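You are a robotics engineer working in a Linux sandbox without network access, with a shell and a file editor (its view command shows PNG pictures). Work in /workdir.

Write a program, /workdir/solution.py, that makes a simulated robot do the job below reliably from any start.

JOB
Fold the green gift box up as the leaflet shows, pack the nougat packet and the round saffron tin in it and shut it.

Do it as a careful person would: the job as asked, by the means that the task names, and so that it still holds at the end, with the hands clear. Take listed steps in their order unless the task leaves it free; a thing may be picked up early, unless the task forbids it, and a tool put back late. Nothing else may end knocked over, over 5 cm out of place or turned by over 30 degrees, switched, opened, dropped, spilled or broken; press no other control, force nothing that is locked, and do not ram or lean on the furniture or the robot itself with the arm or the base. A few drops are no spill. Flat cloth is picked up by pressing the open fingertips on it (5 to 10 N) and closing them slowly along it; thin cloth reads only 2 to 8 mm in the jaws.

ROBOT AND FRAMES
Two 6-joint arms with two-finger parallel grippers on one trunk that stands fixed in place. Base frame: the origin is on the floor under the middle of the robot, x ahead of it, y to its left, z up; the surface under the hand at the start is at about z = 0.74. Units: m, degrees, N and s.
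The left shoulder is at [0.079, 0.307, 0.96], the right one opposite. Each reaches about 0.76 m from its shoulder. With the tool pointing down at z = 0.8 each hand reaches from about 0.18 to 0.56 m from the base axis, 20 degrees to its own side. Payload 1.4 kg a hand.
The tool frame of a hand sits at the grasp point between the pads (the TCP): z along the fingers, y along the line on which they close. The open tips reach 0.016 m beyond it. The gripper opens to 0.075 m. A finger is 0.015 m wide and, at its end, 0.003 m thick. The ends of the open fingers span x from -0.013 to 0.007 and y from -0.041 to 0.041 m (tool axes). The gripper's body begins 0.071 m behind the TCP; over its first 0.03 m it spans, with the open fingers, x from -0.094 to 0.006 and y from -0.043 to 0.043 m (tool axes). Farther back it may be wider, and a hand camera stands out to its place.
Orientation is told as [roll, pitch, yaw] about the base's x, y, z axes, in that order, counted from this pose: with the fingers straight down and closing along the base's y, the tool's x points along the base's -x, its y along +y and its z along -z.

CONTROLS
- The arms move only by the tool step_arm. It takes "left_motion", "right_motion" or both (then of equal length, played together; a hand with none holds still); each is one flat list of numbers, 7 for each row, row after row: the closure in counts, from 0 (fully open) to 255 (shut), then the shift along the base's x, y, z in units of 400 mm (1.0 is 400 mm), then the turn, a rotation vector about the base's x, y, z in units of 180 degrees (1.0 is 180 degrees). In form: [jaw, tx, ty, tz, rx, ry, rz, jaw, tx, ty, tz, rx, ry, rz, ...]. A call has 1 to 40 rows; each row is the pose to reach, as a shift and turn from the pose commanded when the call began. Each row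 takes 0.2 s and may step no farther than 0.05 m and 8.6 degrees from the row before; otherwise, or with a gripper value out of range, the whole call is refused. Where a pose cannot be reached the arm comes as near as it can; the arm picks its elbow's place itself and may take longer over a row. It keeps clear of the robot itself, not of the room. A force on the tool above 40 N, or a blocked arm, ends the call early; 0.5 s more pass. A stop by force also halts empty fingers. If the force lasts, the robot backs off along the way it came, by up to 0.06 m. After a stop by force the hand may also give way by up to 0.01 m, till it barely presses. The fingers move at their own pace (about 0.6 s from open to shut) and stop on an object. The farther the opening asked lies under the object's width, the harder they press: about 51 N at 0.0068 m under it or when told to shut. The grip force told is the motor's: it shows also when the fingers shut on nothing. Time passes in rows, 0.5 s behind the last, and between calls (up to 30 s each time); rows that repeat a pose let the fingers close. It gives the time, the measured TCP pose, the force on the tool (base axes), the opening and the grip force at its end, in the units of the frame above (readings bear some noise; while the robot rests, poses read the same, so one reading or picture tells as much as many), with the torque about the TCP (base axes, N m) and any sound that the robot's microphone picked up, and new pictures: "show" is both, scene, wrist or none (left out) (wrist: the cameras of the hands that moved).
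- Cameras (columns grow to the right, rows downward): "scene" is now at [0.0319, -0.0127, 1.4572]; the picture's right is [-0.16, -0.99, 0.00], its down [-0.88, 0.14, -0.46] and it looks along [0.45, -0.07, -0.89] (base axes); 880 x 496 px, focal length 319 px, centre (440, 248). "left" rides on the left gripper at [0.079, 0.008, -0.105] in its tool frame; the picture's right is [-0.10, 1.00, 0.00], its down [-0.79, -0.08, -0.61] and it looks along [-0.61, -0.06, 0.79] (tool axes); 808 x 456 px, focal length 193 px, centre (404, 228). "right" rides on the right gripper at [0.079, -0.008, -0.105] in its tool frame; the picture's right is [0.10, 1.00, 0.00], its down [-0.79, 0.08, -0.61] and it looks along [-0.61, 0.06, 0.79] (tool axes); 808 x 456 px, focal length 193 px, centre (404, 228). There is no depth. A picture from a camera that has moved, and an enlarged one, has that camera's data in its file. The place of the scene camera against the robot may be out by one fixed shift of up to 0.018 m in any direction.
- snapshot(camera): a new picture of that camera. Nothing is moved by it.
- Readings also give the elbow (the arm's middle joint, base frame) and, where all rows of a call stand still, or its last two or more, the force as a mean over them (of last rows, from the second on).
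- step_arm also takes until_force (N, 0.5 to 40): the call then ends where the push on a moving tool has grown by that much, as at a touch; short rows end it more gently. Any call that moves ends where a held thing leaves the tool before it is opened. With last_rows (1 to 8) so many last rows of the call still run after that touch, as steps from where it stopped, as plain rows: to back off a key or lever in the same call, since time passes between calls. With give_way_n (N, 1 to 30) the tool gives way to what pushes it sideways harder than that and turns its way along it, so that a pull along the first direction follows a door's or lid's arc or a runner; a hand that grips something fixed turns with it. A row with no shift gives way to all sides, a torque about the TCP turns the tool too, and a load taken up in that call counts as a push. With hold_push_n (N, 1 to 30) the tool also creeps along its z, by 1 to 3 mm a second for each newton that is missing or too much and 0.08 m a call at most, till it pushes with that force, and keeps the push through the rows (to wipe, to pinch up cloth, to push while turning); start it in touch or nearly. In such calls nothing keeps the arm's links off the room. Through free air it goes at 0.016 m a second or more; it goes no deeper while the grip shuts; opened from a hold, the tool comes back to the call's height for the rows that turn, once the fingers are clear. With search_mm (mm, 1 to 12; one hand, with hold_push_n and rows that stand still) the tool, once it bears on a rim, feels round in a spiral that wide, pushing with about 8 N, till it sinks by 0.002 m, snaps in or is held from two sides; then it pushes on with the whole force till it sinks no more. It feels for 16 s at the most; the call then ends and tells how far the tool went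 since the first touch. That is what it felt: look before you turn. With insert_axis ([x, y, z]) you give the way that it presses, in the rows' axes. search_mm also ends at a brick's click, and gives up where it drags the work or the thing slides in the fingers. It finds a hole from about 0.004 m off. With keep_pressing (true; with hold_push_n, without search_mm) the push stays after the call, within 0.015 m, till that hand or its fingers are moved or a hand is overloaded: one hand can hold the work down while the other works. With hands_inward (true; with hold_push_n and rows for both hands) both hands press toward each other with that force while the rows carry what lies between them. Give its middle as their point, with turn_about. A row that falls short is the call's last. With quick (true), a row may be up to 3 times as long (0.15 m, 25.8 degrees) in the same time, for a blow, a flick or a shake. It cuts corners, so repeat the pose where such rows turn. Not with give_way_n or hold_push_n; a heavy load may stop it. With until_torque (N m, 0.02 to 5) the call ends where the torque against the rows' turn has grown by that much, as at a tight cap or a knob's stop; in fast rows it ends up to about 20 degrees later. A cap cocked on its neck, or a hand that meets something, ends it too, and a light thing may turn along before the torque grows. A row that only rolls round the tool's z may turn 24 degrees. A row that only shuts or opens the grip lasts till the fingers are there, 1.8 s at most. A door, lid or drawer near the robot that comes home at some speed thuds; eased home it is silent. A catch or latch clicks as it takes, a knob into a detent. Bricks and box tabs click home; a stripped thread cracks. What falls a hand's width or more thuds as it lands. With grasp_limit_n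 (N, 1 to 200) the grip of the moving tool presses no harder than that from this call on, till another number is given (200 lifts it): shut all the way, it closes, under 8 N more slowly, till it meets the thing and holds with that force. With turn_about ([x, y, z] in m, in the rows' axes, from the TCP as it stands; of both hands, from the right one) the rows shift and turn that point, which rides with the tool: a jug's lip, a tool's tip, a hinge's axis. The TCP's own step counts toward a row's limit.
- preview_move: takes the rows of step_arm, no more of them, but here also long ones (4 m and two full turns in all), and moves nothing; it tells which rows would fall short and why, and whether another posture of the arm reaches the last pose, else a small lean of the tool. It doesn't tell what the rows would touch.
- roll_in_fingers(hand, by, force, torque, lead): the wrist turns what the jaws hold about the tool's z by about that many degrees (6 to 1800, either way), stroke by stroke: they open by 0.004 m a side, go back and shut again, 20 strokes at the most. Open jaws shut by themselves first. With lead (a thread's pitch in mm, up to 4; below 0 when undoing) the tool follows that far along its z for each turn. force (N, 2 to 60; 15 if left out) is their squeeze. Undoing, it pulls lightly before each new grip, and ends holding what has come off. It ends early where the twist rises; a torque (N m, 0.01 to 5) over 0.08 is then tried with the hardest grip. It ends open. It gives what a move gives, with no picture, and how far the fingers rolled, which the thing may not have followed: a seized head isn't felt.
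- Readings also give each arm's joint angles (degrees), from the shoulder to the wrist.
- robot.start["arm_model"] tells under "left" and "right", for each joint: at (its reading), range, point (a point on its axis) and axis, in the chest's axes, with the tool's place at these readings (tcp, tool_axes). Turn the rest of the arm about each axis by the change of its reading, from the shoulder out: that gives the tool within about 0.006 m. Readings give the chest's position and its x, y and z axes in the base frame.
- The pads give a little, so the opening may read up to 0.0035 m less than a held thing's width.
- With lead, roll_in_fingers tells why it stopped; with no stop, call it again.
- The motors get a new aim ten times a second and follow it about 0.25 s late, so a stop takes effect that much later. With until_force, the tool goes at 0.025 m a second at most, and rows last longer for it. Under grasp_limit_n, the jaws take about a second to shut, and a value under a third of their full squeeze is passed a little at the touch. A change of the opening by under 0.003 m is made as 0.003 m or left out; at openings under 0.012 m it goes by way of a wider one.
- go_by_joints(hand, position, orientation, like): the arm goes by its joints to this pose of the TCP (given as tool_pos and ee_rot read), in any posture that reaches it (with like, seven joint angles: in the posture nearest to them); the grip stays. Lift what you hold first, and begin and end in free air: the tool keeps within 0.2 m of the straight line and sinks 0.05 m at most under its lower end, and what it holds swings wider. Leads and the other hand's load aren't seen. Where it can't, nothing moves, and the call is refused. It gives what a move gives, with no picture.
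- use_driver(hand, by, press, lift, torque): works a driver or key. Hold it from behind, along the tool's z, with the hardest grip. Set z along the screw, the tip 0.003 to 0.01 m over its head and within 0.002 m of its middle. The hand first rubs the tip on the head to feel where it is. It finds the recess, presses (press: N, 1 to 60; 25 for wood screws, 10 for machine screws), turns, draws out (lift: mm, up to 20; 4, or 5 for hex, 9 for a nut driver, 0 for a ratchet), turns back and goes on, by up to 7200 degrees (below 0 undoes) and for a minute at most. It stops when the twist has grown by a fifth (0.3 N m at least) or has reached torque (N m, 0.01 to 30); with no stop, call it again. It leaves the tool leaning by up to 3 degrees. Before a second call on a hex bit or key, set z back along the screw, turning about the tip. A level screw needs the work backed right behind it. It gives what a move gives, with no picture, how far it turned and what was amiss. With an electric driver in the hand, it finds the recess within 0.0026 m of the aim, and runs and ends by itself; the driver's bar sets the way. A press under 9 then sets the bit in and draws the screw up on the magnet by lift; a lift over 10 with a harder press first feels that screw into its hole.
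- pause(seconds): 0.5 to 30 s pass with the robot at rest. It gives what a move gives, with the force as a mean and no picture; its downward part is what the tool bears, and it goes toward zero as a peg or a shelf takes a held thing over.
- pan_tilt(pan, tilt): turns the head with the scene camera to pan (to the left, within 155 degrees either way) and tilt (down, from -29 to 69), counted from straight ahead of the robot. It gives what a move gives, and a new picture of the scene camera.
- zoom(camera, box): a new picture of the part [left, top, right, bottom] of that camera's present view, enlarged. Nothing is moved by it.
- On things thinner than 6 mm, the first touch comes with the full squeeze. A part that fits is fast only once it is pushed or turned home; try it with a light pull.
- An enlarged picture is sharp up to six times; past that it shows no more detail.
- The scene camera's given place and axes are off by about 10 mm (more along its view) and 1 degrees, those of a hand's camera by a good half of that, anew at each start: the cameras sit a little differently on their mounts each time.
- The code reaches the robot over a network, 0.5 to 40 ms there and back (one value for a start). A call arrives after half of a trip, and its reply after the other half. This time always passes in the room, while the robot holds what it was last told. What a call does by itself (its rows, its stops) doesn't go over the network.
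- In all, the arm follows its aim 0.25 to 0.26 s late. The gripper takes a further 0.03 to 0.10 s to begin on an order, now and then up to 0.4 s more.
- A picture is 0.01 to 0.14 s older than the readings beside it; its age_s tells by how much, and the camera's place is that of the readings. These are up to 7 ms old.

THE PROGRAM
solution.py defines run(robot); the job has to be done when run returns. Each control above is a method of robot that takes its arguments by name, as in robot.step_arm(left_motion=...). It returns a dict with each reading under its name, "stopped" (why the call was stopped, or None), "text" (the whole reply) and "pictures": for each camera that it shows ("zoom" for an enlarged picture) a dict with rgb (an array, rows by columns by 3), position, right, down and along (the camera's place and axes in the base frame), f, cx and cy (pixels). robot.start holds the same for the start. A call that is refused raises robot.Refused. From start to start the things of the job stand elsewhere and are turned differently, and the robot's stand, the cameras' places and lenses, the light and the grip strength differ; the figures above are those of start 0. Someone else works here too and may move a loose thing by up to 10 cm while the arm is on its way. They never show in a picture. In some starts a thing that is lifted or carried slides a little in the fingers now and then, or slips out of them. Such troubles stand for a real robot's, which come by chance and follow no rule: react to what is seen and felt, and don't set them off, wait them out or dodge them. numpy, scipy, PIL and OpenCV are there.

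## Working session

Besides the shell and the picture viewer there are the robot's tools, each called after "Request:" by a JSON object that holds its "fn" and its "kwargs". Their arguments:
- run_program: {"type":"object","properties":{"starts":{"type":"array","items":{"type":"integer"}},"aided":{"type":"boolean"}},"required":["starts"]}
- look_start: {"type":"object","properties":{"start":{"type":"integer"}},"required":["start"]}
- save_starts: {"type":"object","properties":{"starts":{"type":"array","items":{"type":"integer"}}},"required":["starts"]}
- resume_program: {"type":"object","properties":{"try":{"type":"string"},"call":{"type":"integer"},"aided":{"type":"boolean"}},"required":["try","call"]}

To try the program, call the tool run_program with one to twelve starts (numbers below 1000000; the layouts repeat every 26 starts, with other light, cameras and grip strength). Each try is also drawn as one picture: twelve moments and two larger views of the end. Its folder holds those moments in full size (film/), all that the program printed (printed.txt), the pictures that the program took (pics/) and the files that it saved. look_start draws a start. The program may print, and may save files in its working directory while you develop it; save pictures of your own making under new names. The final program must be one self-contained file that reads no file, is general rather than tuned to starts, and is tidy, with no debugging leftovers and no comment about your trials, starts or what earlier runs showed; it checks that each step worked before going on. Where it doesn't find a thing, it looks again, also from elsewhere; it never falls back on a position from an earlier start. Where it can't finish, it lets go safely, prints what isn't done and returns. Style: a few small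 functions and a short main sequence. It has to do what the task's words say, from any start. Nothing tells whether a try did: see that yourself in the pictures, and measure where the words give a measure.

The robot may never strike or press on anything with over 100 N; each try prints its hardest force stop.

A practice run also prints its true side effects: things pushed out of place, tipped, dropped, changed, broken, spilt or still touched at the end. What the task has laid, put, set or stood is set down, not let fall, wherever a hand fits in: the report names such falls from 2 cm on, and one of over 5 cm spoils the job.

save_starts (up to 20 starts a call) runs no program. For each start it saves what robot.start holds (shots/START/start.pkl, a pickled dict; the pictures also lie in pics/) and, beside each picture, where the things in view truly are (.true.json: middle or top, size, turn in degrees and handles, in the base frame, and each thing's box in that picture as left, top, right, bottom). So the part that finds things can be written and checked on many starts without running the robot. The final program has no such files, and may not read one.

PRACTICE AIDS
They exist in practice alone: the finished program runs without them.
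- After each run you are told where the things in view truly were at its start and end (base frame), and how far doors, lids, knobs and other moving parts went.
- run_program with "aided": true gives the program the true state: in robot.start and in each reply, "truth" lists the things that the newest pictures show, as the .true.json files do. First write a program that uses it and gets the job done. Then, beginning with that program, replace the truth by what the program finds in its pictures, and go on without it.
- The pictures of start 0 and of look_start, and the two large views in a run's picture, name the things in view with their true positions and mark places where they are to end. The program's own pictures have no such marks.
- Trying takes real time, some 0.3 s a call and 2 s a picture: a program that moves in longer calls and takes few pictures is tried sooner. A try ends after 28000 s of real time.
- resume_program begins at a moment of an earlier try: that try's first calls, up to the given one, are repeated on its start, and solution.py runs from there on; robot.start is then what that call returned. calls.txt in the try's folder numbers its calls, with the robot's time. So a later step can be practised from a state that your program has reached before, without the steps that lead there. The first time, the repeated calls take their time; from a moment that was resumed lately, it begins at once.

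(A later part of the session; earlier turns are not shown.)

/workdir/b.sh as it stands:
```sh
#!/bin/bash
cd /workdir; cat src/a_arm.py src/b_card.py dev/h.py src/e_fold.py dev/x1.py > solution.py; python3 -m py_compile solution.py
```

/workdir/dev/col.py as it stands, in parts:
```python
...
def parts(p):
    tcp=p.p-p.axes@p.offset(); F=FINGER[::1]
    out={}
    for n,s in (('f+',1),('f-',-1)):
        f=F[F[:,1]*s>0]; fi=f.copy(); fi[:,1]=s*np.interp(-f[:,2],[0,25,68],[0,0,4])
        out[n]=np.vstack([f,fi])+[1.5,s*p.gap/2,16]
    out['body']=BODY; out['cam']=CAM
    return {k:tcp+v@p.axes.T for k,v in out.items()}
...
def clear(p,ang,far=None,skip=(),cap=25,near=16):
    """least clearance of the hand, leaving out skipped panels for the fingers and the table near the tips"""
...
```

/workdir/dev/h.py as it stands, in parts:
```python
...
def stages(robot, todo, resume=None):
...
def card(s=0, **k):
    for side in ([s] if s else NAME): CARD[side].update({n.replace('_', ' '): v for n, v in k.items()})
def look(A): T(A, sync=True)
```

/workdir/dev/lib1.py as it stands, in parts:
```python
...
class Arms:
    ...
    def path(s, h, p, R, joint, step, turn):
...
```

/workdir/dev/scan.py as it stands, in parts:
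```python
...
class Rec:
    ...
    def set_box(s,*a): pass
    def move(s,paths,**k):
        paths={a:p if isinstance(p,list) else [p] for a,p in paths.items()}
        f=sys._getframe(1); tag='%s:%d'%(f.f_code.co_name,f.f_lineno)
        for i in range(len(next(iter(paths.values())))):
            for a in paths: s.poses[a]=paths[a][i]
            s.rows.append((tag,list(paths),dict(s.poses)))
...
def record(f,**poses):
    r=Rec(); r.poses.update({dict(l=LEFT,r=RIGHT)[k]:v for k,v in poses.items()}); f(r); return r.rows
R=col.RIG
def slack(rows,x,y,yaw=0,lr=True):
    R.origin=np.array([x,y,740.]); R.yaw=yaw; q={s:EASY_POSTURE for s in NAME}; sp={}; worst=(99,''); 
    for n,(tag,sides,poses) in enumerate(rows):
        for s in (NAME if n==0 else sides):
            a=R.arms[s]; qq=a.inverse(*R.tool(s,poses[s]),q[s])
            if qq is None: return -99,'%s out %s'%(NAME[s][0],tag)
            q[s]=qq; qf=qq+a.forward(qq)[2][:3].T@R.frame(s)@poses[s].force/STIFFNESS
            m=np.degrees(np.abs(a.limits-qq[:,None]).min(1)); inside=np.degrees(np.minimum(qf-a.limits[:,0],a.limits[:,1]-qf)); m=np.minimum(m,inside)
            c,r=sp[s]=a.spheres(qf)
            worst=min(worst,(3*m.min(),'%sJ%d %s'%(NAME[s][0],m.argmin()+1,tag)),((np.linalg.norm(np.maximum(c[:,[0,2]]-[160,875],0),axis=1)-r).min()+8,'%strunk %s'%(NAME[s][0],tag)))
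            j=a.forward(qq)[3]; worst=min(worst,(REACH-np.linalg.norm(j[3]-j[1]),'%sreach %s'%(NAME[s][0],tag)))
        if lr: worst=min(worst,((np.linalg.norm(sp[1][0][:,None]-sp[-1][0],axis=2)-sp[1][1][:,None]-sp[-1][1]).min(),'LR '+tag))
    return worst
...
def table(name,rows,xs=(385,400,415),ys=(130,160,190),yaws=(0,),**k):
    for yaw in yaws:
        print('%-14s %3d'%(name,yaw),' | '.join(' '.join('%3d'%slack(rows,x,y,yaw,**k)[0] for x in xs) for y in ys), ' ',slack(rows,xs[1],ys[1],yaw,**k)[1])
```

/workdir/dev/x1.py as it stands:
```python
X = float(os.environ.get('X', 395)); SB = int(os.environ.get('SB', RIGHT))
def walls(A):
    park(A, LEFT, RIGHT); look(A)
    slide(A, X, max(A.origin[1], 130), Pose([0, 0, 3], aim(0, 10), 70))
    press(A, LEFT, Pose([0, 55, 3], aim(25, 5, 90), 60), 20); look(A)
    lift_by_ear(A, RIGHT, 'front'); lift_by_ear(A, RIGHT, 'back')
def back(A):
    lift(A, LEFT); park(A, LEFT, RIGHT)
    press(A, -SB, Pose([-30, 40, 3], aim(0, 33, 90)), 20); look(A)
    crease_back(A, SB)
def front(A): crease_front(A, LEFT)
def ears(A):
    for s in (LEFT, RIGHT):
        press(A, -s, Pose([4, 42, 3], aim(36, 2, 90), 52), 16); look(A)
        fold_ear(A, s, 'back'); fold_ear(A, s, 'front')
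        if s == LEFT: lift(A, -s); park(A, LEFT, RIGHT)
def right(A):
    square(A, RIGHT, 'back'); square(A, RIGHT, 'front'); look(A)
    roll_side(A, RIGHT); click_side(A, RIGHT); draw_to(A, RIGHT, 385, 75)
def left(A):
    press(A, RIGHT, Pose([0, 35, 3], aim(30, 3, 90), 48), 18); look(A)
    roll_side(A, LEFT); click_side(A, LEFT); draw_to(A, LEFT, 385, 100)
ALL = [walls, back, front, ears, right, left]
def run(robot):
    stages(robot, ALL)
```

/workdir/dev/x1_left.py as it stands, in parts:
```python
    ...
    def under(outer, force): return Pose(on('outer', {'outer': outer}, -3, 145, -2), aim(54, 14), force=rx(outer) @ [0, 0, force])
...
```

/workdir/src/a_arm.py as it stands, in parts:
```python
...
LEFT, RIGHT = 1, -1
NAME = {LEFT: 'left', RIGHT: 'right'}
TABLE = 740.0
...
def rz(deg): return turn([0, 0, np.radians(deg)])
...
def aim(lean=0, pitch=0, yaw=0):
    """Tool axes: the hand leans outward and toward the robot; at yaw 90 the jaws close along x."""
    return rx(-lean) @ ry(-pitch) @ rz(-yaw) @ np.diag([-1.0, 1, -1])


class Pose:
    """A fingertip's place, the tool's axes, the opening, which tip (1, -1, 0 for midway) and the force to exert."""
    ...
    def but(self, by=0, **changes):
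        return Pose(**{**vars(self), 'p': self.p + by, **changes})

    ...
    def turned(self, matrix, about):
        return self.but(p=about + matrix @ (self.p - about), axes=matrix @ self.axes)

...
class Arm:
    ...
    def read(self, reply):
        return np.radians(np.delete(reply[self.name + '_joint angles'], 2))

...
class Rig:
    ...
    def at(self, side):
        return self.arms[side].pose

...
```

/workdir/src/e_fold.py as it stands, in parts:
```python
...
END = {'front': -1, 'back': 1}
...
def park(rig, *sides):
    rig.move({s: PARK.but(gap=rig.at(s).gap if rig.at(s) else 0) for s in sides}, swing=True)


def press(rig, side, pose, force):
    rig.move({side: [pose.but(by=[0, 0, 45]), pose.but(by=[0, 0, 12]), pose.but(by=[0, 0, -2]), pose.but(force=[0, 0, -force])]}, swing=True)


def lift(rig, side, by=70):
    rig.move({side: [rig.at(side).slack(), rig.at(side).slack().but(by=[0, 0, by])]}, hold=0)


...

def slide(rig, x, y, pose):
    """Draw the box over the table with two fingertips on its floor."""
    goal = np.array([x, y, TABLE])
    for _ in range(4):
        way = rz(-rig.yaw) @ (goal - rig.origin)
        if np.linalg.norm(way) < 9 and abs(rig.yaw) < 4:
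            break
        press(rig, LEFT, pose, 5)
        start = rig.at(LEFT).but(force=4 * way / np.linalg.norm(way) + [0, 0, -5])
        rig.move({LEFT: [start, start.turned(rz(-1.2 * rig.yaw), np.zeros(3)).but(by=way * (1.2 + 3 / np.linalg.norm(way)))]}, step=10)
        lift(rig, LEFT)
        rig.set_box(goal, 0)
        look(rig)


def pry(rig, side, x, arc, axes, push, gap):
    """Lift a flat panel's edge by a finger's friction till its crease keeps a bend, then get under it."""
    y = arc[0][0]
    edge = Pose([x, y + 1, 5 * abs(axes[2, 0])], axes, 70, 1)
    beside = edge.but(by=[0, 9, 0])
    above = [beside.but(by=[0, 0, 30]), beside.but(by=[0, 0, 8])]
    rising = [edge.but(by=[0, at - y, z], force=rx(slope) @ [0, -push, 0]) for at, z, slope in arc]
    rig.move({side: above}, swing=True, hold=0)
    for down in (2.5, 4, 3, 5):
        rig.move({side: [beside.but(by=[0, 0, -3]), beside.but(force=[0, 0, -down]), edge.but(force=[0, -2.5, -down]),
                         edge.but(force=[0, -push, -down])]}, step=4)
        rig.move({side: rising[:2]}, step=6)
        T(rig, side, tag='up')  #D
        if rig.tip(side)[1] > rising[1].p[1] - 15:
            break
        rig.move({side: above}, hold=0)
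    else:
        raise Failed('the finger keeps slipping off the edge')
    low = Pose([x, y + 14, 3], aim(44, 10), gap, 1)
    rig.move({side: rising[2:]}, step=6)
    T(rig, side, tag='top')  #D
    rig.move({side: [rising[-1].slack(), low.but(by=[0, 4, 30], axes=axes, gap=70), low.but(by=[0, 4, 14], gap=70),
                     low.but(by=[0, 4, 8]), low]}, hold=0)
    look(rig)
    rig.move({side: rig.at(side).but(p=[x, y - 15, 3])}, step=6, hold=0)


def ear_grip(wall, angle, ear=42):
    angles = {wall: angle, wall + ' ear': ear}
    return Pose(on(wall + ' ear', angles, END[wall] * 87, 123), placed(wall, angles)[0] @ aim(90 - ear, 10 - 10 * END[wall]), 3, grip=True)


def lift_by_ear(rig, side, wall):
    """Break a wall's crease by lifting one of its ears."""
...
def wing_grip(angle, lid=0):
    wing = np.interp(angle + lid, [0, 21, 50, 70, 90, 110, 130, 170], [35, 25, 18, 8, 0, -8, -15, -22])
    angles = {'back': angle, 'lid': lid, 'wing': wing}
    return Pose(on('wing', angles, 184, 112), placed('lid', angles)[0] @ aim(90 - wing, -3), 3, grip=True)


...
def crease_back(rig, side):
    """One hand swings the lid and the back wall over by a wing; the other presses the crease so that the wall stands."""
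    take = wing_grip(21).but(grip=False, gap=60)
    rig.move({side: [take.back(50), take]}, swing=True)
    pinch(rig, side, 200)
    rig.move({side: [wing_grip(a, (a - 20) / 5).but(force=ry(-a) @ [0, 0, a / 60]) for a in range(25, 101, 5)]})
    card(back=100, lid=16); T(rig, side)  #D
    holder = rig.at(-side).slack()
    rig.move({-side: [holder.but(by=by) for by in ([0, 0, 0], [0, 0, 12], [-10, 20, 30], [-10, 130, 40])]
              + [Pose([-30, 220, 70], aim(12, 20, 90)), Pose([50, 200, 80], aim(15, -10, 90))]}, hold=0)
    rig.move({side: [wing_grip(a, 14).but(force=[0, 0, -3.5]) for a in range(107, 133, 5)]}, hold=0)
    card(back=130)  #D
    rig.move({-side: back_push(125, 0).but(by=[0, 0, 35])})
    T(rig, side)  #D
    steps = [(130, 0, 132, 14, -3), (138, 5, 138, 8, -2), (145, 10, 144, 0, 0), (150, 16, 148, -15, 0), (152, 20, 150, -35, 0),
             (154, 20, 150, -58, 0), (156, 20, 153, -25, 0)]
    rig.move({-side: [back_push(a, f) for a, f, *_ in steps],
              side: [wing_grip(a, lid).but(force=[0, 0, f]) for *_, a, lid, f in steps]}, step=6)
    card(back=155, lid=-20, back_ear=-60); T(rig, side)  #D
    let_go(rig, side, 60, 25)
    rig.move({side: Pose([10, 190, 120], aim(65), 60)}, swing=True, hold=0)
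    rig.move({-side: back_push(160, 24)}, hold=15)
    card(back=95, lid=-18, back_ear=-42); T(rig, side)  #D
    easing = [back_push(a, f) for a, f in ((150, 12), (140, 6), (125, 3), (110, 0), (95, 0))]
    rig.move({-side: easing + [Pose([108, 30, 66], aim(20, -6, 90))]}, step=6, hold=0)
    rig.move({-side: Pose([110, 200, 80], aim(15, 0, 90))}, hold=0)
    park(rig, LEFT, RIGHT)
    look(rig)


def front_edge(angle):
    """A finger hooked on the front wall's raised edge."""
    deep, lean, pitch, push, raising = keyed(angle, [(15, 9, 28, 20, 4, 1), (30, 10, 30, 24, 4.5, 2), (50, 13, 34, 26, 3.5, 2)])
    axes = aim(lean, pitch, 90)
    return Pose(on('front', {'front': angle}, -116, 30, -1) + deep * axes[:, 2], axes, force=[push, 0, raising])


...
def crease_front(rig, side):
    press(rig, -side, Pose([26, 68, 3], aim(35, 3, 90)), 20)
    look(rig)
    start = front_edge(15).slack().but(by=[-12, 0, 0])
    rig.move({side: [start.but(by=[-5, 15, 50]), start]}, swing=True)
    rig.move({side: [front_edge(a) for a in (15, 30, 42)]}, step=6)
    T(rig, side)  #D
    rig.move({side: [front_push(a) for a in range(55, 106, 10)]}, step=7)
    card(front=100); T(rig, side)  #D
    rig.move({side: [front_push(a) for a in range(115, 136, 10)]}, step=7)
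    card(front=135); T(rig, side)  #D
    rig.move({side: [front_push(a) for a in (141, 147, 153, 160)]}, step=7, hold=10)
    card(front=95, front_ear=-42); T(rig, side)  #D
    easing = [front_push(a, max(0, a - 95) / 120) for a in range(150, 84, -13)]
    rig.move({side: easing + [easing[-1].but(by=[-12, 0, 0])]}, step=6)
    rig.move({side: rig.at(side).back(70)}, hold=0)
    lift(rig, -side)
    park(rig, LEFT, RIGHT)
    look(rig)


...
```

```bash
cd /workdir; python3 - <<'E'
s=open('src/e_fold.py').read()
s=s.replace("def ear_grip(wall, angle, ear=42):","def ear_grip(wall, angle, ear=45):").replace("aim(90 - ear, 10 - 10 * END[wall])","aim(90 - ear, 7 - 7 * END[wall])")
old=s[s.index("def slide("):s.index("def pry(")]
new='''def slide(rig, x, y, yaw, pose):
    """Draw the box over the table with two fingertips on its floor."""
    goal = np.array([x, y, TABLE])
    for _ in range(4):
        way = rz(-rig.yaw) @ (goal - rig.origin)
        if np.linalg.norm(way) < 9 and abs(yaw - rig.yaw) < 4:
            break
        press(rig, LEFT, pose, 5)
        along = way / max(np.linalg.norm(way), 9)
        start = rig.at(LEFT).but(force=4 * along + [0, 0, -5])
        rig.move({LEFT: [start, start.turned(rz(1.2 * (yaw - rig.yaw)), np.zeros(3)).but(by=1.2 * way + 3 * along)]}, step=10)
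        lift(rig, LEFT)
        rig.set_box(goal, yaw)
        look(rig)


'''
s=s.replace(old,new)
open('src/e_fold.py','w').write(s)
s=open('dev/x1.py').read()
old=s[s.index("def walls"):s.index("def front")]
new='''Y = float(os.environ.get('Y', 130))
TWO = Pose([0, 0, 3], aim(0, 10), 70)
def walls(A):
    park(A, LEFT, RIGHT); look(A)
    slide(A, 400, Y, 6, TWO)
    for s, wall in ((RIGHT, 'front'), (LEFT, 'back')):
        press(A, -s, Pose([0, 55, 3], aim(25, 5, 90), 60), 20); look(A)
        lift_by_ear(A, s, wall)
        lift(A, -s); park(A, LEFT, RIGHT)
def back(A):
    slide(A, 390, Y, 0, TWO)
    press(A, -SB, Pose([-30, 40, 3], aim(0, 33, 90)), 20); look(A)
    crease_back(A, SB)
'''
s=s.replace(old,new).replace("stages(robot, ALL)","stages(robot, ALL[:3])")
open('dev/x1.py','w').write(s)
E
./b.sh; python3 dev/dry.py 130 2>&1 | head -60
```

```text
[385, 130.0, 740.0]
   crease_back:533<back:687 r table/cam=-4@26/38
   crease_back:537<back:687 r*table/cam=1@4/26
   crease_back:541<back:687 l lid/body=-1@0/27 l tuck/body=-1@0/27 l lid/cam=-1@0/27 l wing/cam=-1@0/27 l tuck/cam=-1@6/27
   crease_back:542<back:687 l lid/body=-1@0/15 l tuck/body=-1@0/15 l wing/body=0@2/15
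   press:426<crease_front:562 r*tuck/body=-1@10/27 r*lid/body=1@12/27 r*wing/body=-1@12/27 r lid/body=-1@14/27 r wing/body=-1@14/27
   lift:430<crease_front:577 r lid/body=-1@0/15 r wing/body=-1@0/15
ok
```

```bash
cd /workdir; cat > /tmp/t.py <<'E'
import sys; sys.path.insert(0,'/workdir/dev')
from scan import *
rows=record(lambda r:crease_front(r,LEFT))
ang={'back':92,'lid':-18,'back ear':-42}
for x,y,lean,pitch in ((26,68,35,3),(15,68,35,3),(10,68,35,5),(20,68,35,10),(10,75,40,0),(0,75,40,0),(0,68,45,0),(30,68,35,15)):
    H=Pose([x,y,3],aim(lean,pitch,90),force=[0,0,-20])
    rr=[(t,[LEFT],{LEFT:p[LEFT],RIGHT:H}) for t,s,p in rows if s==[LEFT]]
    print(x,y,lean,pitch,int(col.clear(H,ang,skip=('floor',))),[ (int(v[0]),v[1]) for v in (slack(rr,390,yy) for yy in (130,190))])
E
python3 /tmp/t.py
```

```text
26 68 35 3 -1 [(18, 'lJ3 crease_front:568'), (8, 'lJ3 crease_front:565')]
15 68 35 3 1 [(18, 'lJ3 crease_front:568'), (8, 'lJ3 crease_front:565')]
10 68 35 5 9 [(18, 'lJ3 crease_front:568'), (8, 'lJ3 crease_front:565')]
20 68 35 10 8 [(18, 'lJ3 crease_front:568'), (8, 'lJ3 crease_front:565')]
10 75 40 0 2 [(18, 'lJ3 crease_front:568'), (8, 'lJ3 crease_front:565')]
0 75 40 0 10 [(18, 'lJ3 crease_front:568'), (8, 'lJ3 crease_front:565')]
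0 68 45 0 8 [(18, 'lJ3 crease_front:568'), (8, 'lJ3 crease_front:565')]
30 68 35 15 7 [(18, 'lJ3 crease_front:568'), (8, 'lJ3 crease_front:565')]
```

```bash
cd /workdir; sed -i 's/press(rig, -side, Pose(\[26, 68, 3\], aim(35, 3, 90)), 20)/press(rig, -side, Pose([10, 62, 3], aim(35, 7, 90)), 20)/' src/e_fold.py; ./b.sh; python3 dev/dry.py 130 2>&1 | head -60
```

```text
[385, 130.0, 740.0]
   crease_back:533<back:687 r table/cam=-4@26/38
   crease_back:537<back:687 r*table/cam=1@4/26
   crease_back:541<back:687 l lid/body=-1@0/27 l tuck/body=-1@0/27 l lid/cam=-1@0/27 l wing/cam=-1@0/27 l tuck/cam=-1@6/27
   crease_back:542<back:687 l lid/body=-1@0/15 l tuck/body=-1@0/15 l wing/body=0@2/15
   press:426<crease_front:562 rlead=-1@25/26
ok
```

Request:
{"fn": "run_program", "kwargs": {"starts": [0], "aided": true}}

```text
start 0: the program ran to its end; ended at 146 s after 71 calls; force stops 0; side effects: gift box is still touched; picture: runs/103_start0/film.png
truly, at the start (base frame, m): green gift box middle [0.345, 0.05, 0.741], turned -90.0 degrees; nougat packet middle [0.385, -0.315, 0.756], turned -75.0 degrees; green gift box inside top [0.349, 0.05, 0.743], turned -90.0 degrees; round saffron tin middle [0.296, -0.338, 0.756], turned -75.0 degrees; sweets board middle [0.339, -0.327, 0.744], turned -75.0 degrees; green gift box left inner wall middle [0.345, 0.238, 0.741], turned to 0.0 degrees (shut 90.0, open 0.0); green gift box left wall top middle [0.345, 0.206, 0.741], turned to 0.0 degrees (shut 90.0, open 0.0); green gift box right inner wall middle [0.345, -0.138, 0.741], turned to 0.0 degrees (shut 90.0, open 0.0); green gift box left outer wall middle [0.345, 0.173, 0.741], turned to -0.0 degrees (shut 90.0, open 0.0); green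 gift box right wall top middle [0.345, -0.106, 0.741], turned to 0.0 degrees (shut 90.0, open 0.0); green gift box left front ear middle [0.26, 0.165, 0.741], turned to -0.0 degrees (shut 90.0, open 0.0); green gift box right outer wall middle [0.345, -0.073, 0.741], turned to -0.0 degrees (shut 90.0, open 0.0); green gift box left back ear middle [0.43, 0.165, 0.741], turned to 0.0 degrees (shut 90.0, open 0.0); green gift box right back ear middle [0.43, -0.065, 0.741], turned to 0.0 degrees (shut 90.0, open 0.0); green gift box right front ear middle [0.26, -0.065, 0.741], turned to -0.0 degrees (shut 90.0, open 0.0); green gift box right lid wing middle [0.516, -0.054, 0.741], turned to 0.0 degrees (shut 90.0, open 0.0)
truly, at the end (base frame, m): green gift box middle [0.39, 0.132, 0.741], turned -92.0 degrees; nougat packet middle [0.385, -0.315, 0.756], turned -75.0 degrees; green gift box inside top [0.394, 0.132, 0.743], turned -92.0 degrees; round saffron tin middle [0.296, -0.338, 0.756], turned -75.0 degrees; green gift box right lid wing middle [0.555, 0.022, 0.764], turned to -0.8 degrees (shut 90.0, open 0.0); green gift box front wall middle [0.306, 0.135, 0.752], turned to 20.4 degrees (shut 90.0, open 0.0); green gift box left outer wall middle [0.394, 0.255, 0.742], turned to 0.0 degrees (shut 90.0, open 0.0); green gift box right back ear middle [0.469, 0.014, 0.747], turned to 0.0 degrees (shut 90.0, open 0.0); green gift box left wall top middle [0.396, 0.288, 0.742], turned to -0.0 degrees (shut 90.0, open 0.0); green gift box lid middle [0.558, 0.126, 0.764], turned to -0.7 degrees (shut 90.0, open 0.0); green gift box back wall middle [0.475, 0.129, 0.748], turned to 12.0 degrees (shut 90.0, open 0.0); green gift box left back ear middle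 [0.476, 0.242, 0.757], turned to 22.5 degrees (shut 90.0, open 0.0); green gift box tuck flap middle [0.637, 0.123, 0.78], turned to -0.0 degrees (shut 90.0, open 0.0); green gift box left inner wall middle [0.397, 0.32, 0.742], turned to -0.0 degrees (shut 90.0, open 0.0); green gift box right front ear middle [0.306, 0.022, 0.761], turned to 23.2 degrees (shut 90.0, open 0.0); green gift box right outer wall middle [0.385, 0.009, 0.742], turned to 0.0 degrees (shut 90.0, open 0.0)
truly, parts that move: green gift box left inner wall turns from 90 (shut) to 0 (open) degrees: 0 at the start, 0 to 0 on the way, -0 at the end; green gift box left wall top turns from 90 (shut) to 0 (open) degrees: 0 at the start, 0 to 0 on the way, -0 at the end; green gift box right inner wall turns from 90 (shut) to 0 (open) degrees: 0 at the start, 0 to 0 on the way, -0 at the end; green gift box left outer wall turns from 90 (shut) to 0 (open) degrees: -0 at the start, -0 to -0 on the way, 0 at the end; green gift box right wall top turns from 90 (shut) to 0 (open) degrees: 0 at the start, 0 to 0 on the way, -0 at the end; green gift box left front ear turns from 90 (shut) to 0 (open) degrees: -0 at the start, -0 to -0 on the way, 0 at the end; green gift box right outer wall turns from 90 (shut) to 0 (open) degrees: -0 at the start, -0 to -0 on the way, 0 at the end; green gift box left back ear turns from 90 (shut) to 0 (open) degrees: 0 at the start, 0 to 44.4 on the way, 22.5 at the end
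T2   |
T6  box (-12,-28,0) -8 tilt 0 | l(1,1,-2) w70
T10  box (7,2,1) -9 tilt 0 | l(4,5,0) w70
T14  box (-1,1,1) -7 tilt 0 | l(1,1,-3) w70
T18  box (-1,1,0) -7 tilt 0 | l(3,0,-2) w70
T21   | l(-8,2,0) w60
T25 up RFE=9 | l(-8,2,1) w60 r(-1,-5,-7) w71
T27 top RFE=31 | l(-8,2,1) w60 r(-1,5,-12) w71
T29  RFE=11 | l(-9,2,0) w60 r(-3,2,-2) w40
T33  RFE=44 | l(-9,2,0) w60 r(-4,0,0) w2
T35  FW=46 RFE=46 | l(-8,2,0) w60 r(-3,2,-1) w2
T39  FW=20 RFE=23 | l(-9,1,0) w60 r(0,1,-2) w30
T43   | r(-7,6,-1) w60
T47 up LBE=11 box (1,-1,0) -1 tilt 0 | l(0,-7,-8) w70 r(-7,6,-1) w60
T49 top LBE=34 box (1,-1,0) -1 tilt 0 | l(1,1,-12) w70 r(-7,6,-1) w60
T51  LBE=12 box (1,-1,0) -1 tilt 0 | l(-4,-1,-2) w40 r(-7,5,-1) w60
T55  LBE=44 | l(1,-1,0) w2 r(-7,5,0) w60
T57  BW=45 | l(-2,2,1) w2 r(-7,6,-1) w60
T61  BW=17 LBE=22 | l(0,0,-3) w30 r(-8,6,-1) w60
== walls ends at call 63
T67  box (-2,2,0) -2 tilt 0 | l(1,1,0) w70
T69  box (2,0,0) 0 tilt 0 | l(-8,4,-3) w0
FAILED the right hand closed on nothing [('back', 687), ('crease_back', 521)]
```

```bash
cd /workdir; python3 - <<'E'
s=open('src/e_fold.py').read()
s=s.replace("""    take = wing_grip(21).but(grip=False, gap=60)
    rig.move({side: [take.back(50), take]}, swing=True)
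""","""    under = wing_grip(18).but(grip=False, gap=70, tip=1, p=[180, 110, 12])
    rig.move({side: [under.but(by=[0, 45, 30]), under.but(by=[0, 40, 0]), under, wing_grip(21).but(grip=False, gap=40)]}, swing=True)
""")
s=s.replace("press(rig, LEFT, pose, 5)","press(rig, LEFT, pose, 10)").replace("force=4 * along + [0, 0, -5]","force=6 * along + [0, 0, -10]")
open('src/e_fold.py','w').write(s)
s=open('dev/x1.py').read()
s=s.replace("stages(robot, ALL[:3])","stages(robot, ALL[1:3], ('103_start0', 'walls'))").replace("slide(A, 390, Y, 0, TWO)","slide(A, 388, Y, 2, TWO)")
open('dev/x1.py','w').write(s)
E
./b.sh; python3 dev/dry.py 130 2>&1 | head -60
```

```text
[385, 130.0, 740.0]
   crease_back:533<back:687 r table/cam=-4@26/38
   crease_back:537<back:687 r*table/cam=2@4/27
   crease_back:541<back:687 l lid/body=-1@0/27 l tuck/body=-1@0/27 l lid/cam=-1@0/27 l wing/cam=-1@0/27 l tuck/cam=-1@6/27
   crease_back:542<back:687 l lid/body=-1@0/15 l tuck/body=-1@0/15 l wing/body=0@2/15
ok
```

Request:
{"fn": "resume_program", "kwargs": {"try": "103_start0", "call": 63, "aided": true}}

```text
start 0: the program ran to its end; ended at 215 s after 30 calls; force stops 1, the hardest at 57 N; side effects: gift box is still touched; picture: runs/104_start0/film.png
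truly, at the start (base frame, m): green gift box middle [0.345, 0.05, 0.741], turned -90.0 degrees; nougat packet middle [0.385, -0.315, 0.756], turned -75.0 degrees; green gift box inside top [0.349, 0.05, 0.743], turned -90.0 degrees; round saffron tin middle [0.296, -0.338, 0.756], turned -75.0 degrees; sweets board middle [0.339, -0.327, 0.744], turned -75.0 degrees; green gift box left inner wall middle [0.345, 0.238, 0.741], turned to 0.0 degrees (shut 90.0, open 0.0); green gift box left wall top middle [0.345, 0.206, 0.741], turned to 0.0 degrees (shut 90.0, open 0.0); green gift box right inner wall middle [0.345, -0.138, 0.741], turned to 0.0 degrees (shut 90.0, open 0.0); green gift box left outer wall middle [0.345, 0.173, 0.741], turned to -0.0 degrees (shut 90.0, open 0.0); green gift box right wall top middle [0.345, -0.106, 0.741], turned to 0.0 degrees (shut 90.0, open 0.0); green gift box left front ear middle [0.26, 0.165, 0.741], turned to -0.0 degrees (shut 90.0, open 0.0); green gift box right outer wall middle [0.345, -0.073, 0.741], turned to -0.0 degrees (shut 90.0, open 0.0); green gift box left back ear middle [0.43, 0.165, 0.741], turned to 0.0 degrees (shut 90.0, open 0.0); green gift box right back ear middle [0.43, -0.065, 0.741], turned to 0.0 degrees (shut 90.0, open 0.0); green gift box right front ear middle [0.26, -0.065, 0.741], turned to -0.0 degrees (shut 90.0, open 0.0); green gift box right lid wing middle [0.516, -0.054, 0.741], turned to 0.0 degrees (shut 90.0, open 0.0)
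truly, at the end (base frame, m): green gift box middle [0.369, 0.134, 0.741], turned -87.0 degrees; nougat packet middle [0.385, -0.315, 0.756], turned -75.0 degrees; green gift box inside top [0.373, 0.134, 0.743], turned -87.0 degrees; round saffron tin middle [0.296, -0.338, 0.756], turned -75.0 degrees; green gift box right outer wall middle [0.376, 0.011, 0.742], turned to 0.0 degrees (shut 90.0, open 0.0); green gift box front wall middle [0.285, 0.129, 0.752], turned to 20.2 degrees (shut 90.0, open 0.0); green gift box right back ear middle [0.446, 0.029, 0.77], turned to -38.2 degrees (shut 90.0, open 0.0); green gift box right wall top middle [0.378, -0.021, 0.742], turned to 0.6 degrees (shut 90.0, open 0.0); green gift box left front ear middle [0.279, 0.244, 0.751], turned to 0.0 degrees (shut 90.0, open 0.0); green gift box back wall middle [0.424, 0.138, 0.771], turned to 92.7 degrees (shut 90.0, open 0.0); green gift box right front ear middle [0.296, 0.017, 0.76], turned to 23.2 degrees (shut 90.0, open 0.0); green gift box right inner wall middle [0.38, -0.054, 0.742], turned to -0.0 degrees (shut 90.0, open 0.0); green gift box right lid wing middle [0.445, 0.035, 0.854], turned to -4.4 degrees (shut 90.0, open 0.0); green gift box lid middle [0.437, 0.138, 0.854], turned to -17.8 degrees (shut 90.0, open 0.0); green gift box left outer wall middle [0.362, 0.257, 0.742], turned to 0.0 degrees (shut 90.0, open 0.0); green gift box left wall top middle [0.36, 0.29, 0.742], turned to 1.2 degrees (shut 90.0, open 0.0)
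truly, parts that move: green gift box left inner wall turns from 90 (shut) to 0 (open) degrees: 0 at the start, 0 to 1.6 on the way, 1.3 at the end; green gift box left wall top turns from 90 (shut) to 0 (open) degrees: 0 at the start, 0 to 2.1 on the way, 1.2 at the end; green gift box right inner wall turns from 90 (shut) to 0 (open) degrees: 0 at the start, 0 to 0 on the way, -0 at the end; green gift box left outer wall turns from 90 (shut) to 0 (open) degrees: -0 at the start, -2.9 to -0 on the way, 0 at the end; green gift box right wall top turns from 90 (shut) to 0 (open) degrees: 0 at the start, 0 to 0.7 on the way, 0.6 at the end; green gift box left front ear turns from 90 (shut) to 0 (open) degrees: -0 at the start, -0 to -0 on the way, 0 at the end; green gift box right outer wall turns from 90 (shut) to 0 (open) degrees: -0 at the start, -0 to 1.3 on the way, 0 at the end; green gift box left back ear turns from 90 (shut) to 0 (open) degrees: 0 at the start, -75.3 to 44.4 on the way, -38.2 at the end
T67  BW=16 FW=20 LBE=22 RFE=23 box (-7,2,1) -3 tilt 0 | l(1,0,0) w70
T69   | l(-8,5,-3) w0
T73  BW=96 L=19 RLW=-11 box (0,0,1) -1 tilt 0 | l(-8,5,-3) w0 r(0,-3,0) w2
T77  BW=132 L=13 LBE=4 LOW=-3 RBE=-1 RLW=-18 box (-8,-1,2) 2 tilt 1 | l(-1,1,-1) w0 r(-7,0,-3) w2
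T79  BW=148 L=-20 LBE=-25 LOW=0 RBE=-24 RLW=-13 box (-9,-1,0) 3 tilt 0 | l(-2,1,-1) w0 r(-4,-1,4) w2
T84  BW=162 LBE=-75 LWT=1 RBE=-75 RLW=-4 box (-9,-1,0) 3 tilt 0 | l(-6,1,-7) w0 r(-1,-1,-2) w60
T88  LBE=-38 LIW=1 RBE=-38 box (-14,0,0) 4 tilt 0 |
== back ends at call 88
T90  BW=93 L=-18 box (1,2,0) 0 tilt 0 | r(-8,6,-3) w0
  !91 ['stops so far: 1, the hardest at 57 N', 'stopped in row 25 (left hand): the force on the tool passed its limit at 57 N (the readings are from after the stop); the commanded pose is now the measured o
FAILED a move ended early: stopped in row 25 (left hand): the force on the tool passed its limit at 57 N (the readings are from after the stop); the commanded pose is now the measured one [('front', 688), ('crease_front', 565), ('move', 242)]
```

```bash
cd /workdir; tail -3 runs/104_start0/calls.txt | cut -c1-400; ls runs/104_start0/film; cat > /tmp/t.py <<'E'
import sys; sys.path.insert(0,'/workdir/dev')
from scan import *
for a in (15,30,42):
    p=front_edge(a); print(p.p, {k:int(v[:,2].min()) for k,v in col.parts(p).items()}, col.why({LEFT:p},(369,134)))
E
python3 /tmp/t.py
```

```text
91 214.0 s step_arm
92 214.7 s go_by_joints
93 215.4 s go_by_joints
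00_0s.png
01_14s.png
02_35s.png
03_51s.png
04_64s.png
05_85s.png
06_100s.png
07_118s.png
08_140s.png
09_163s.png
10_202s.png
11_215s.png
[-111.5   26.     7. ] {'f+': 4, 'f-': 3, 'body': 62, 'cam': 43} l J3:6 j3=169 tr7
[-105.2   25.4   21.2] {'f+': 18, 'f-': 17, 'body': 71, 'cam': 49} l J3:4 j3=171 tr9
[-97.4  24.3  30.4] {'f+': 27, 'f-': 26, 'body': 77, 'cam': 52} l J3:4 j3=171 tr17
```

View /workdir/runs/104_start0/film.png

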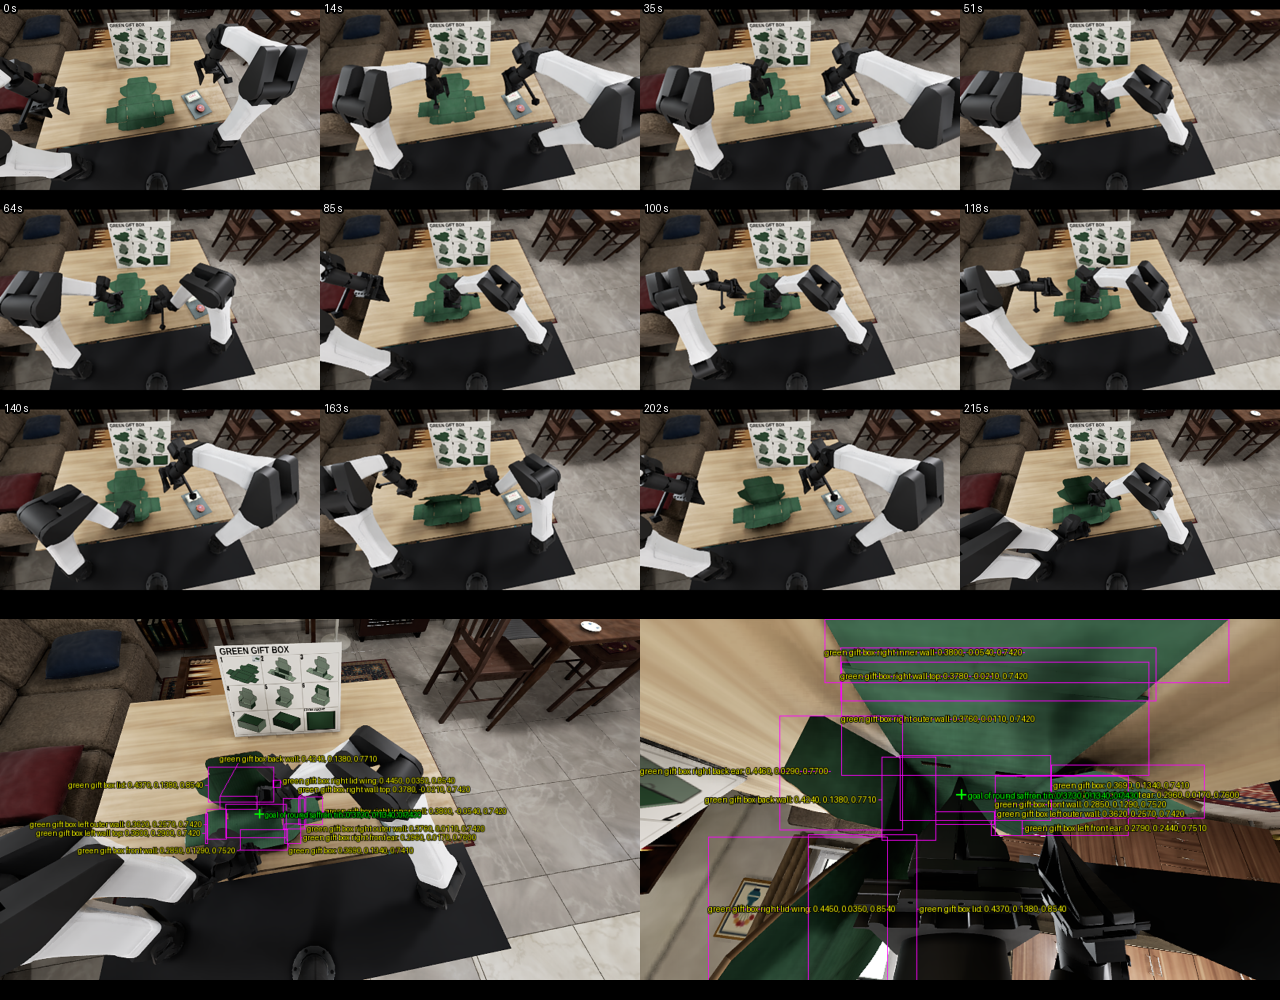

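```bash
cd /workdir; cat > /tmp/t.py <<'E'
import sys; sys.path.insert(0,'/workdir/dev')
from scan import *
for s in (LEFT,RIGHT):
    table('front '+NAME[s],record(lambda r:crease_front(r,s)),xs=(375,390,405,420),ys=(130,160,190))
    print([slack(record(lambda r:crease_front(r,s)),x,y) for x,y in ((375,130),(420,190))])
print(np.degrees(R.arms[1].limits))
E
python3 /tmp/t.py
```

```text
front left       0   9  18  28  38 |   4  14  23  33 | -99   8  18  29   lJ3 crease_front:568
[(np.float64(9.429330226137026), 'lJ3 crease_front:568'), (np.float64(29.041224927860018), 'lJ3 crease_front:565')]
front right      0   9  23  38  45 |   9  23  38  42 |   9  23  38  37   rtrunk crease_front:565
[(np.float64(9.96753830449466), 'rtrunk crease_front:565'), (np.float64(37.236614632330244), 'lJ4 park:422')]
[[-148.  173.]
 [ -88.  118.]
 [   2.  175.]
 [ -88.   88.]
 [   2.  178.]
 [-118.  118.]]
```

```bash
cd /workdir; python3 - <<'E'
s=open('src/e_fold.py').read()
s=s.replace("start.turned(rz(1.2 * (yaw - rig.yaw)), np.zeros(3)).but(by=1.2 * way + 3 * along)","start.turned(rz(1.2 * (yaw - rig.yaw)), np.zeros(3)).but(by=way)")
open('src/e_fold.py','w').write(s)
s=open('dev/x1.py').read()
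s=s.replace("stages(robot, ALL[1:3], ('103_start0', 'walls'))","stages(robot, ALL[2:4], ('104_start0', 'back'))").replace("slide(A, 388, Y, 2, TWO)","slide(A, 400, Y, 0, TWO)")
s=s.replace("def front(A): crease_front(A, LEFT)","""ACROSS = Pose([0, 35, 3], aim(30, 3, 90), 56)
def front(A):
    card(back=92, lid=-18, back_ear=-40); card(front=20)
    slide(A, 400, Y, 0, ACROSS); crease_front(A, RIGHT)""")
open('dev/x1.py','w').write(s)
s=open('dev/scan.py').read()
s=s.replace("m=np.minimum(m,inside)","m=np.minimum(m,inside); m[2]=min(m[2],167-np.degrees(qq[2]))")
open('dev/scan.py','w').write(s)
E
./b.sh; python3 dev/dry.py 130 2>&1 | head -60
```

```text
[385, 130.0, 740.0]
   slide:454<front:691 l lid/body=-1@4/5 l wing/body=-1@4/5
   lift:430<slide:455 l lid/body=-1@0/11 l wing/body=-1@0/11
   press:426<ears:694 l*back_ear/f+=7@8/23
ok
```

Request:
{"fn": "resume_program", "kwargs": {"try": "104_start0", "call": 88, "aided": true}}

```text
start 0: the program ran to its end; ended at 253 s after 24 calls; force stops 0; side effects: none; picture: runs/105_start0/film.png
truly, at the start (base frame, m): green gift box middle [0.345, 0.05, 0.741], turned -90.0 degrees; nougat packet middle [0.385, -0.315, 0.756], turned -75.0 degrees; green gift box inside top [0.349, 0.05, 0.743], turned -90.0 degrees; round saffron tin middle [0.296, -0.338, 0.756], turned -75.0 degrees; sweets board middle [0.339, -0.327, 0.744], turned -75.0 degrees; green gift box left inner wall middle [0.345, 0.238, 0.741], turned to 0.0 degrees (shut 90.0, open 0.0); green gift box left wall top middle [0.345, 0.206, 0.741], turned to 0.0 degrees (shut 90.0, open 0.0); green gift box right inner wall middle [0.345, -0.138, 0.741], turned to 0.0 degrees (shut 90.0, open 0.0); green gift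 box left outer wall middle [0.345, 0.173, 0.741], turned to -0.0 degrees (shut 90.0, open 0.0); green gift box right wall top middle [0.345, -0.106, 0.741], turned to 0.0 degrees (shut 90.0, open 0.0); green gift box left front ear middle [0.26, 0.165, 0.741], turned to -0.0 degrees (shut 90.0, open 0.0); green gift box right outer wall middle [0.345, -0.073, 0.741], turned to -0.0 degrees (shut 90.0, open 0.0); green gift box left back ear middle [0.43, 0.165, 0.741], turned to 0.0 degrees (shut 90.0, open 0.0); green gift box right back ear middle [0.43, -0.065, 0.741], turned to 0.0 degrees (shut 90.0, open 0.0); green gift box right front ear middle [0.26, -0.065, 0.741], turned to -0.0 degrees (shut 90.0, open 0.0); green gift box right lid wing middle [0.516, -0.054, 0.741], turned to 0.0 degrees (shut 90.0, open 0.0)
truly, at the end (base frame, m): green gift box middle [0.46, 0.149, 0.741], turned -55.0 degrees; nougat packet middle [0.385, -0.315, 0.756], turned -75.0 degrees; green gift box inside top [0.463, 0.151, 0.743], turned -55.0 degrees; round saffron tin middle [0.296, -0.338, 0.756], turned -75.0 degrees; green gift box left lid wing middle [0.465, 0.279, 0.853], turned to -0.4 degrees (shut 90.0, open 0.0); green gift box left inner wall middle [0.353, 0.304, 0.743], turned to 1.0 degrees (shut 90.0, open 0.0); green gift box left back ear middle [0.458, 0.281, 0.769], turned to -38.1 degrees (shut 90.0, open 0.0); green gift box left wall top middle [0.371, 0.277, 0.742], turned to 0.9 degrees (shut 90.0, open 0.0); green gift box tuck flap middle [0.547, 0.209, 0.928], turned to 0.0 degrees (shut 90.0, open 0.0); green gift box left outer wall middle [0.39, 0.25, 0.742], turned to 0.0 degrees (shut 90.0, open 0.0); green gift box right front ear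 middle [0.459, 0.012, 0.762], turned to 23.1 degrees (shut 90.0, open 0.0); green gift box lid middle [0.524, 0.193, 0.852], turned to -17.5 degrees (shut 90.0, open 0.0); sweets board middle [0.339, -0.327, 0.744], turned -75.0 degrees; green gift box left front ear middle [0.327, 0.197, 0.753], turned to 0.0 degrees (shut 90.0, open 0.0); green gift box front wall middle [0.391, 0.102, 0.753], turned to 23.7 degrees (shut 90.0, open 0.0); green gift box back wall middle [0.507, 0.182, 0.771], turned to 87.5 degrees (shut 90.0, open 0.0)
truly, parts that move: green gift box left inner wall turns from 90 (shut) to 0 (open) degrees: 0 at the start, 0 to 1.6 on the way, 1 at the end; green gift box left wall top turns from 90 (shut) to 0 (open) degrees: 0 at the start, 0 to 2.1 on the way, 0.9 at the end; green gift box right inner wall turns from 90 (shut) to 0 (open) degrees: 0 at the start, 0 to 0 on the way, -0 at the end; green gift box left outer wall turns from 90 (shut) to 0 (open) degrees: -0 at the start, -2.9 to -0 on the way, 0 at the end; green gift box right wall top turns from 90 (shut) to 0 (open) degrees: 0 at the start, 0 to 0.7 on the way, 0.6 at the end; green gift box left front ear turns from 90 (shut) to 0 (open) degrees: -0 at the start, -0 to -0 on the way, 0 at the end; green gift box right outer wall turns from 90 (shut) to 0 (open) degrees: -0 at the start, -0 to 1.3 on the way, -0 at the end; green gift box left back ear turns from 90 (shut) to 0 (open) degrees: 0 at the start, -75.3 to 22.5 on the way, -38.1 at the end
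T92  BW=89 FW=20 L=-18 LBE=-38 RBE=-38 RLW=-4 box (-4,-10,0) -1 tilt 0 | l(2,-3,2) w56
T96  box (-1,-2,0) -2 tilt 0 | l(1,3,1) w56
T98  RFE=23 | l(-8,1,-1) w1
T101  FW=41 box (2,0,0) 1 tilt 0 | l(-7,2,-1) w1 r(-1,2,-1) w0
T103  FW=49 box (38,8,0) 21 tilt 0 | l(0,7,-1) w1 r(2,19,-12) w0
T105  BW=88 FW=15 box (61,22,0) 36 tilt 0 | l(2,13,-2) w1 r(5,34,-32) w0
T107  FW=11 box (62,23,0) 36 tilt 0 | l(3,13,-2) w1 r(-12,36,-24) w0
T112  FW=24 box (61,21,0) 37 tilt 0 | l(-3,-1,0) w1 r(0,0,-2) w0
== front ends at call 112
FAILED the right hand cannot reach [ 4. 42. 48.] [('ears', 694), ('press', 426), ('move', 238), ('plan', 185)]
```

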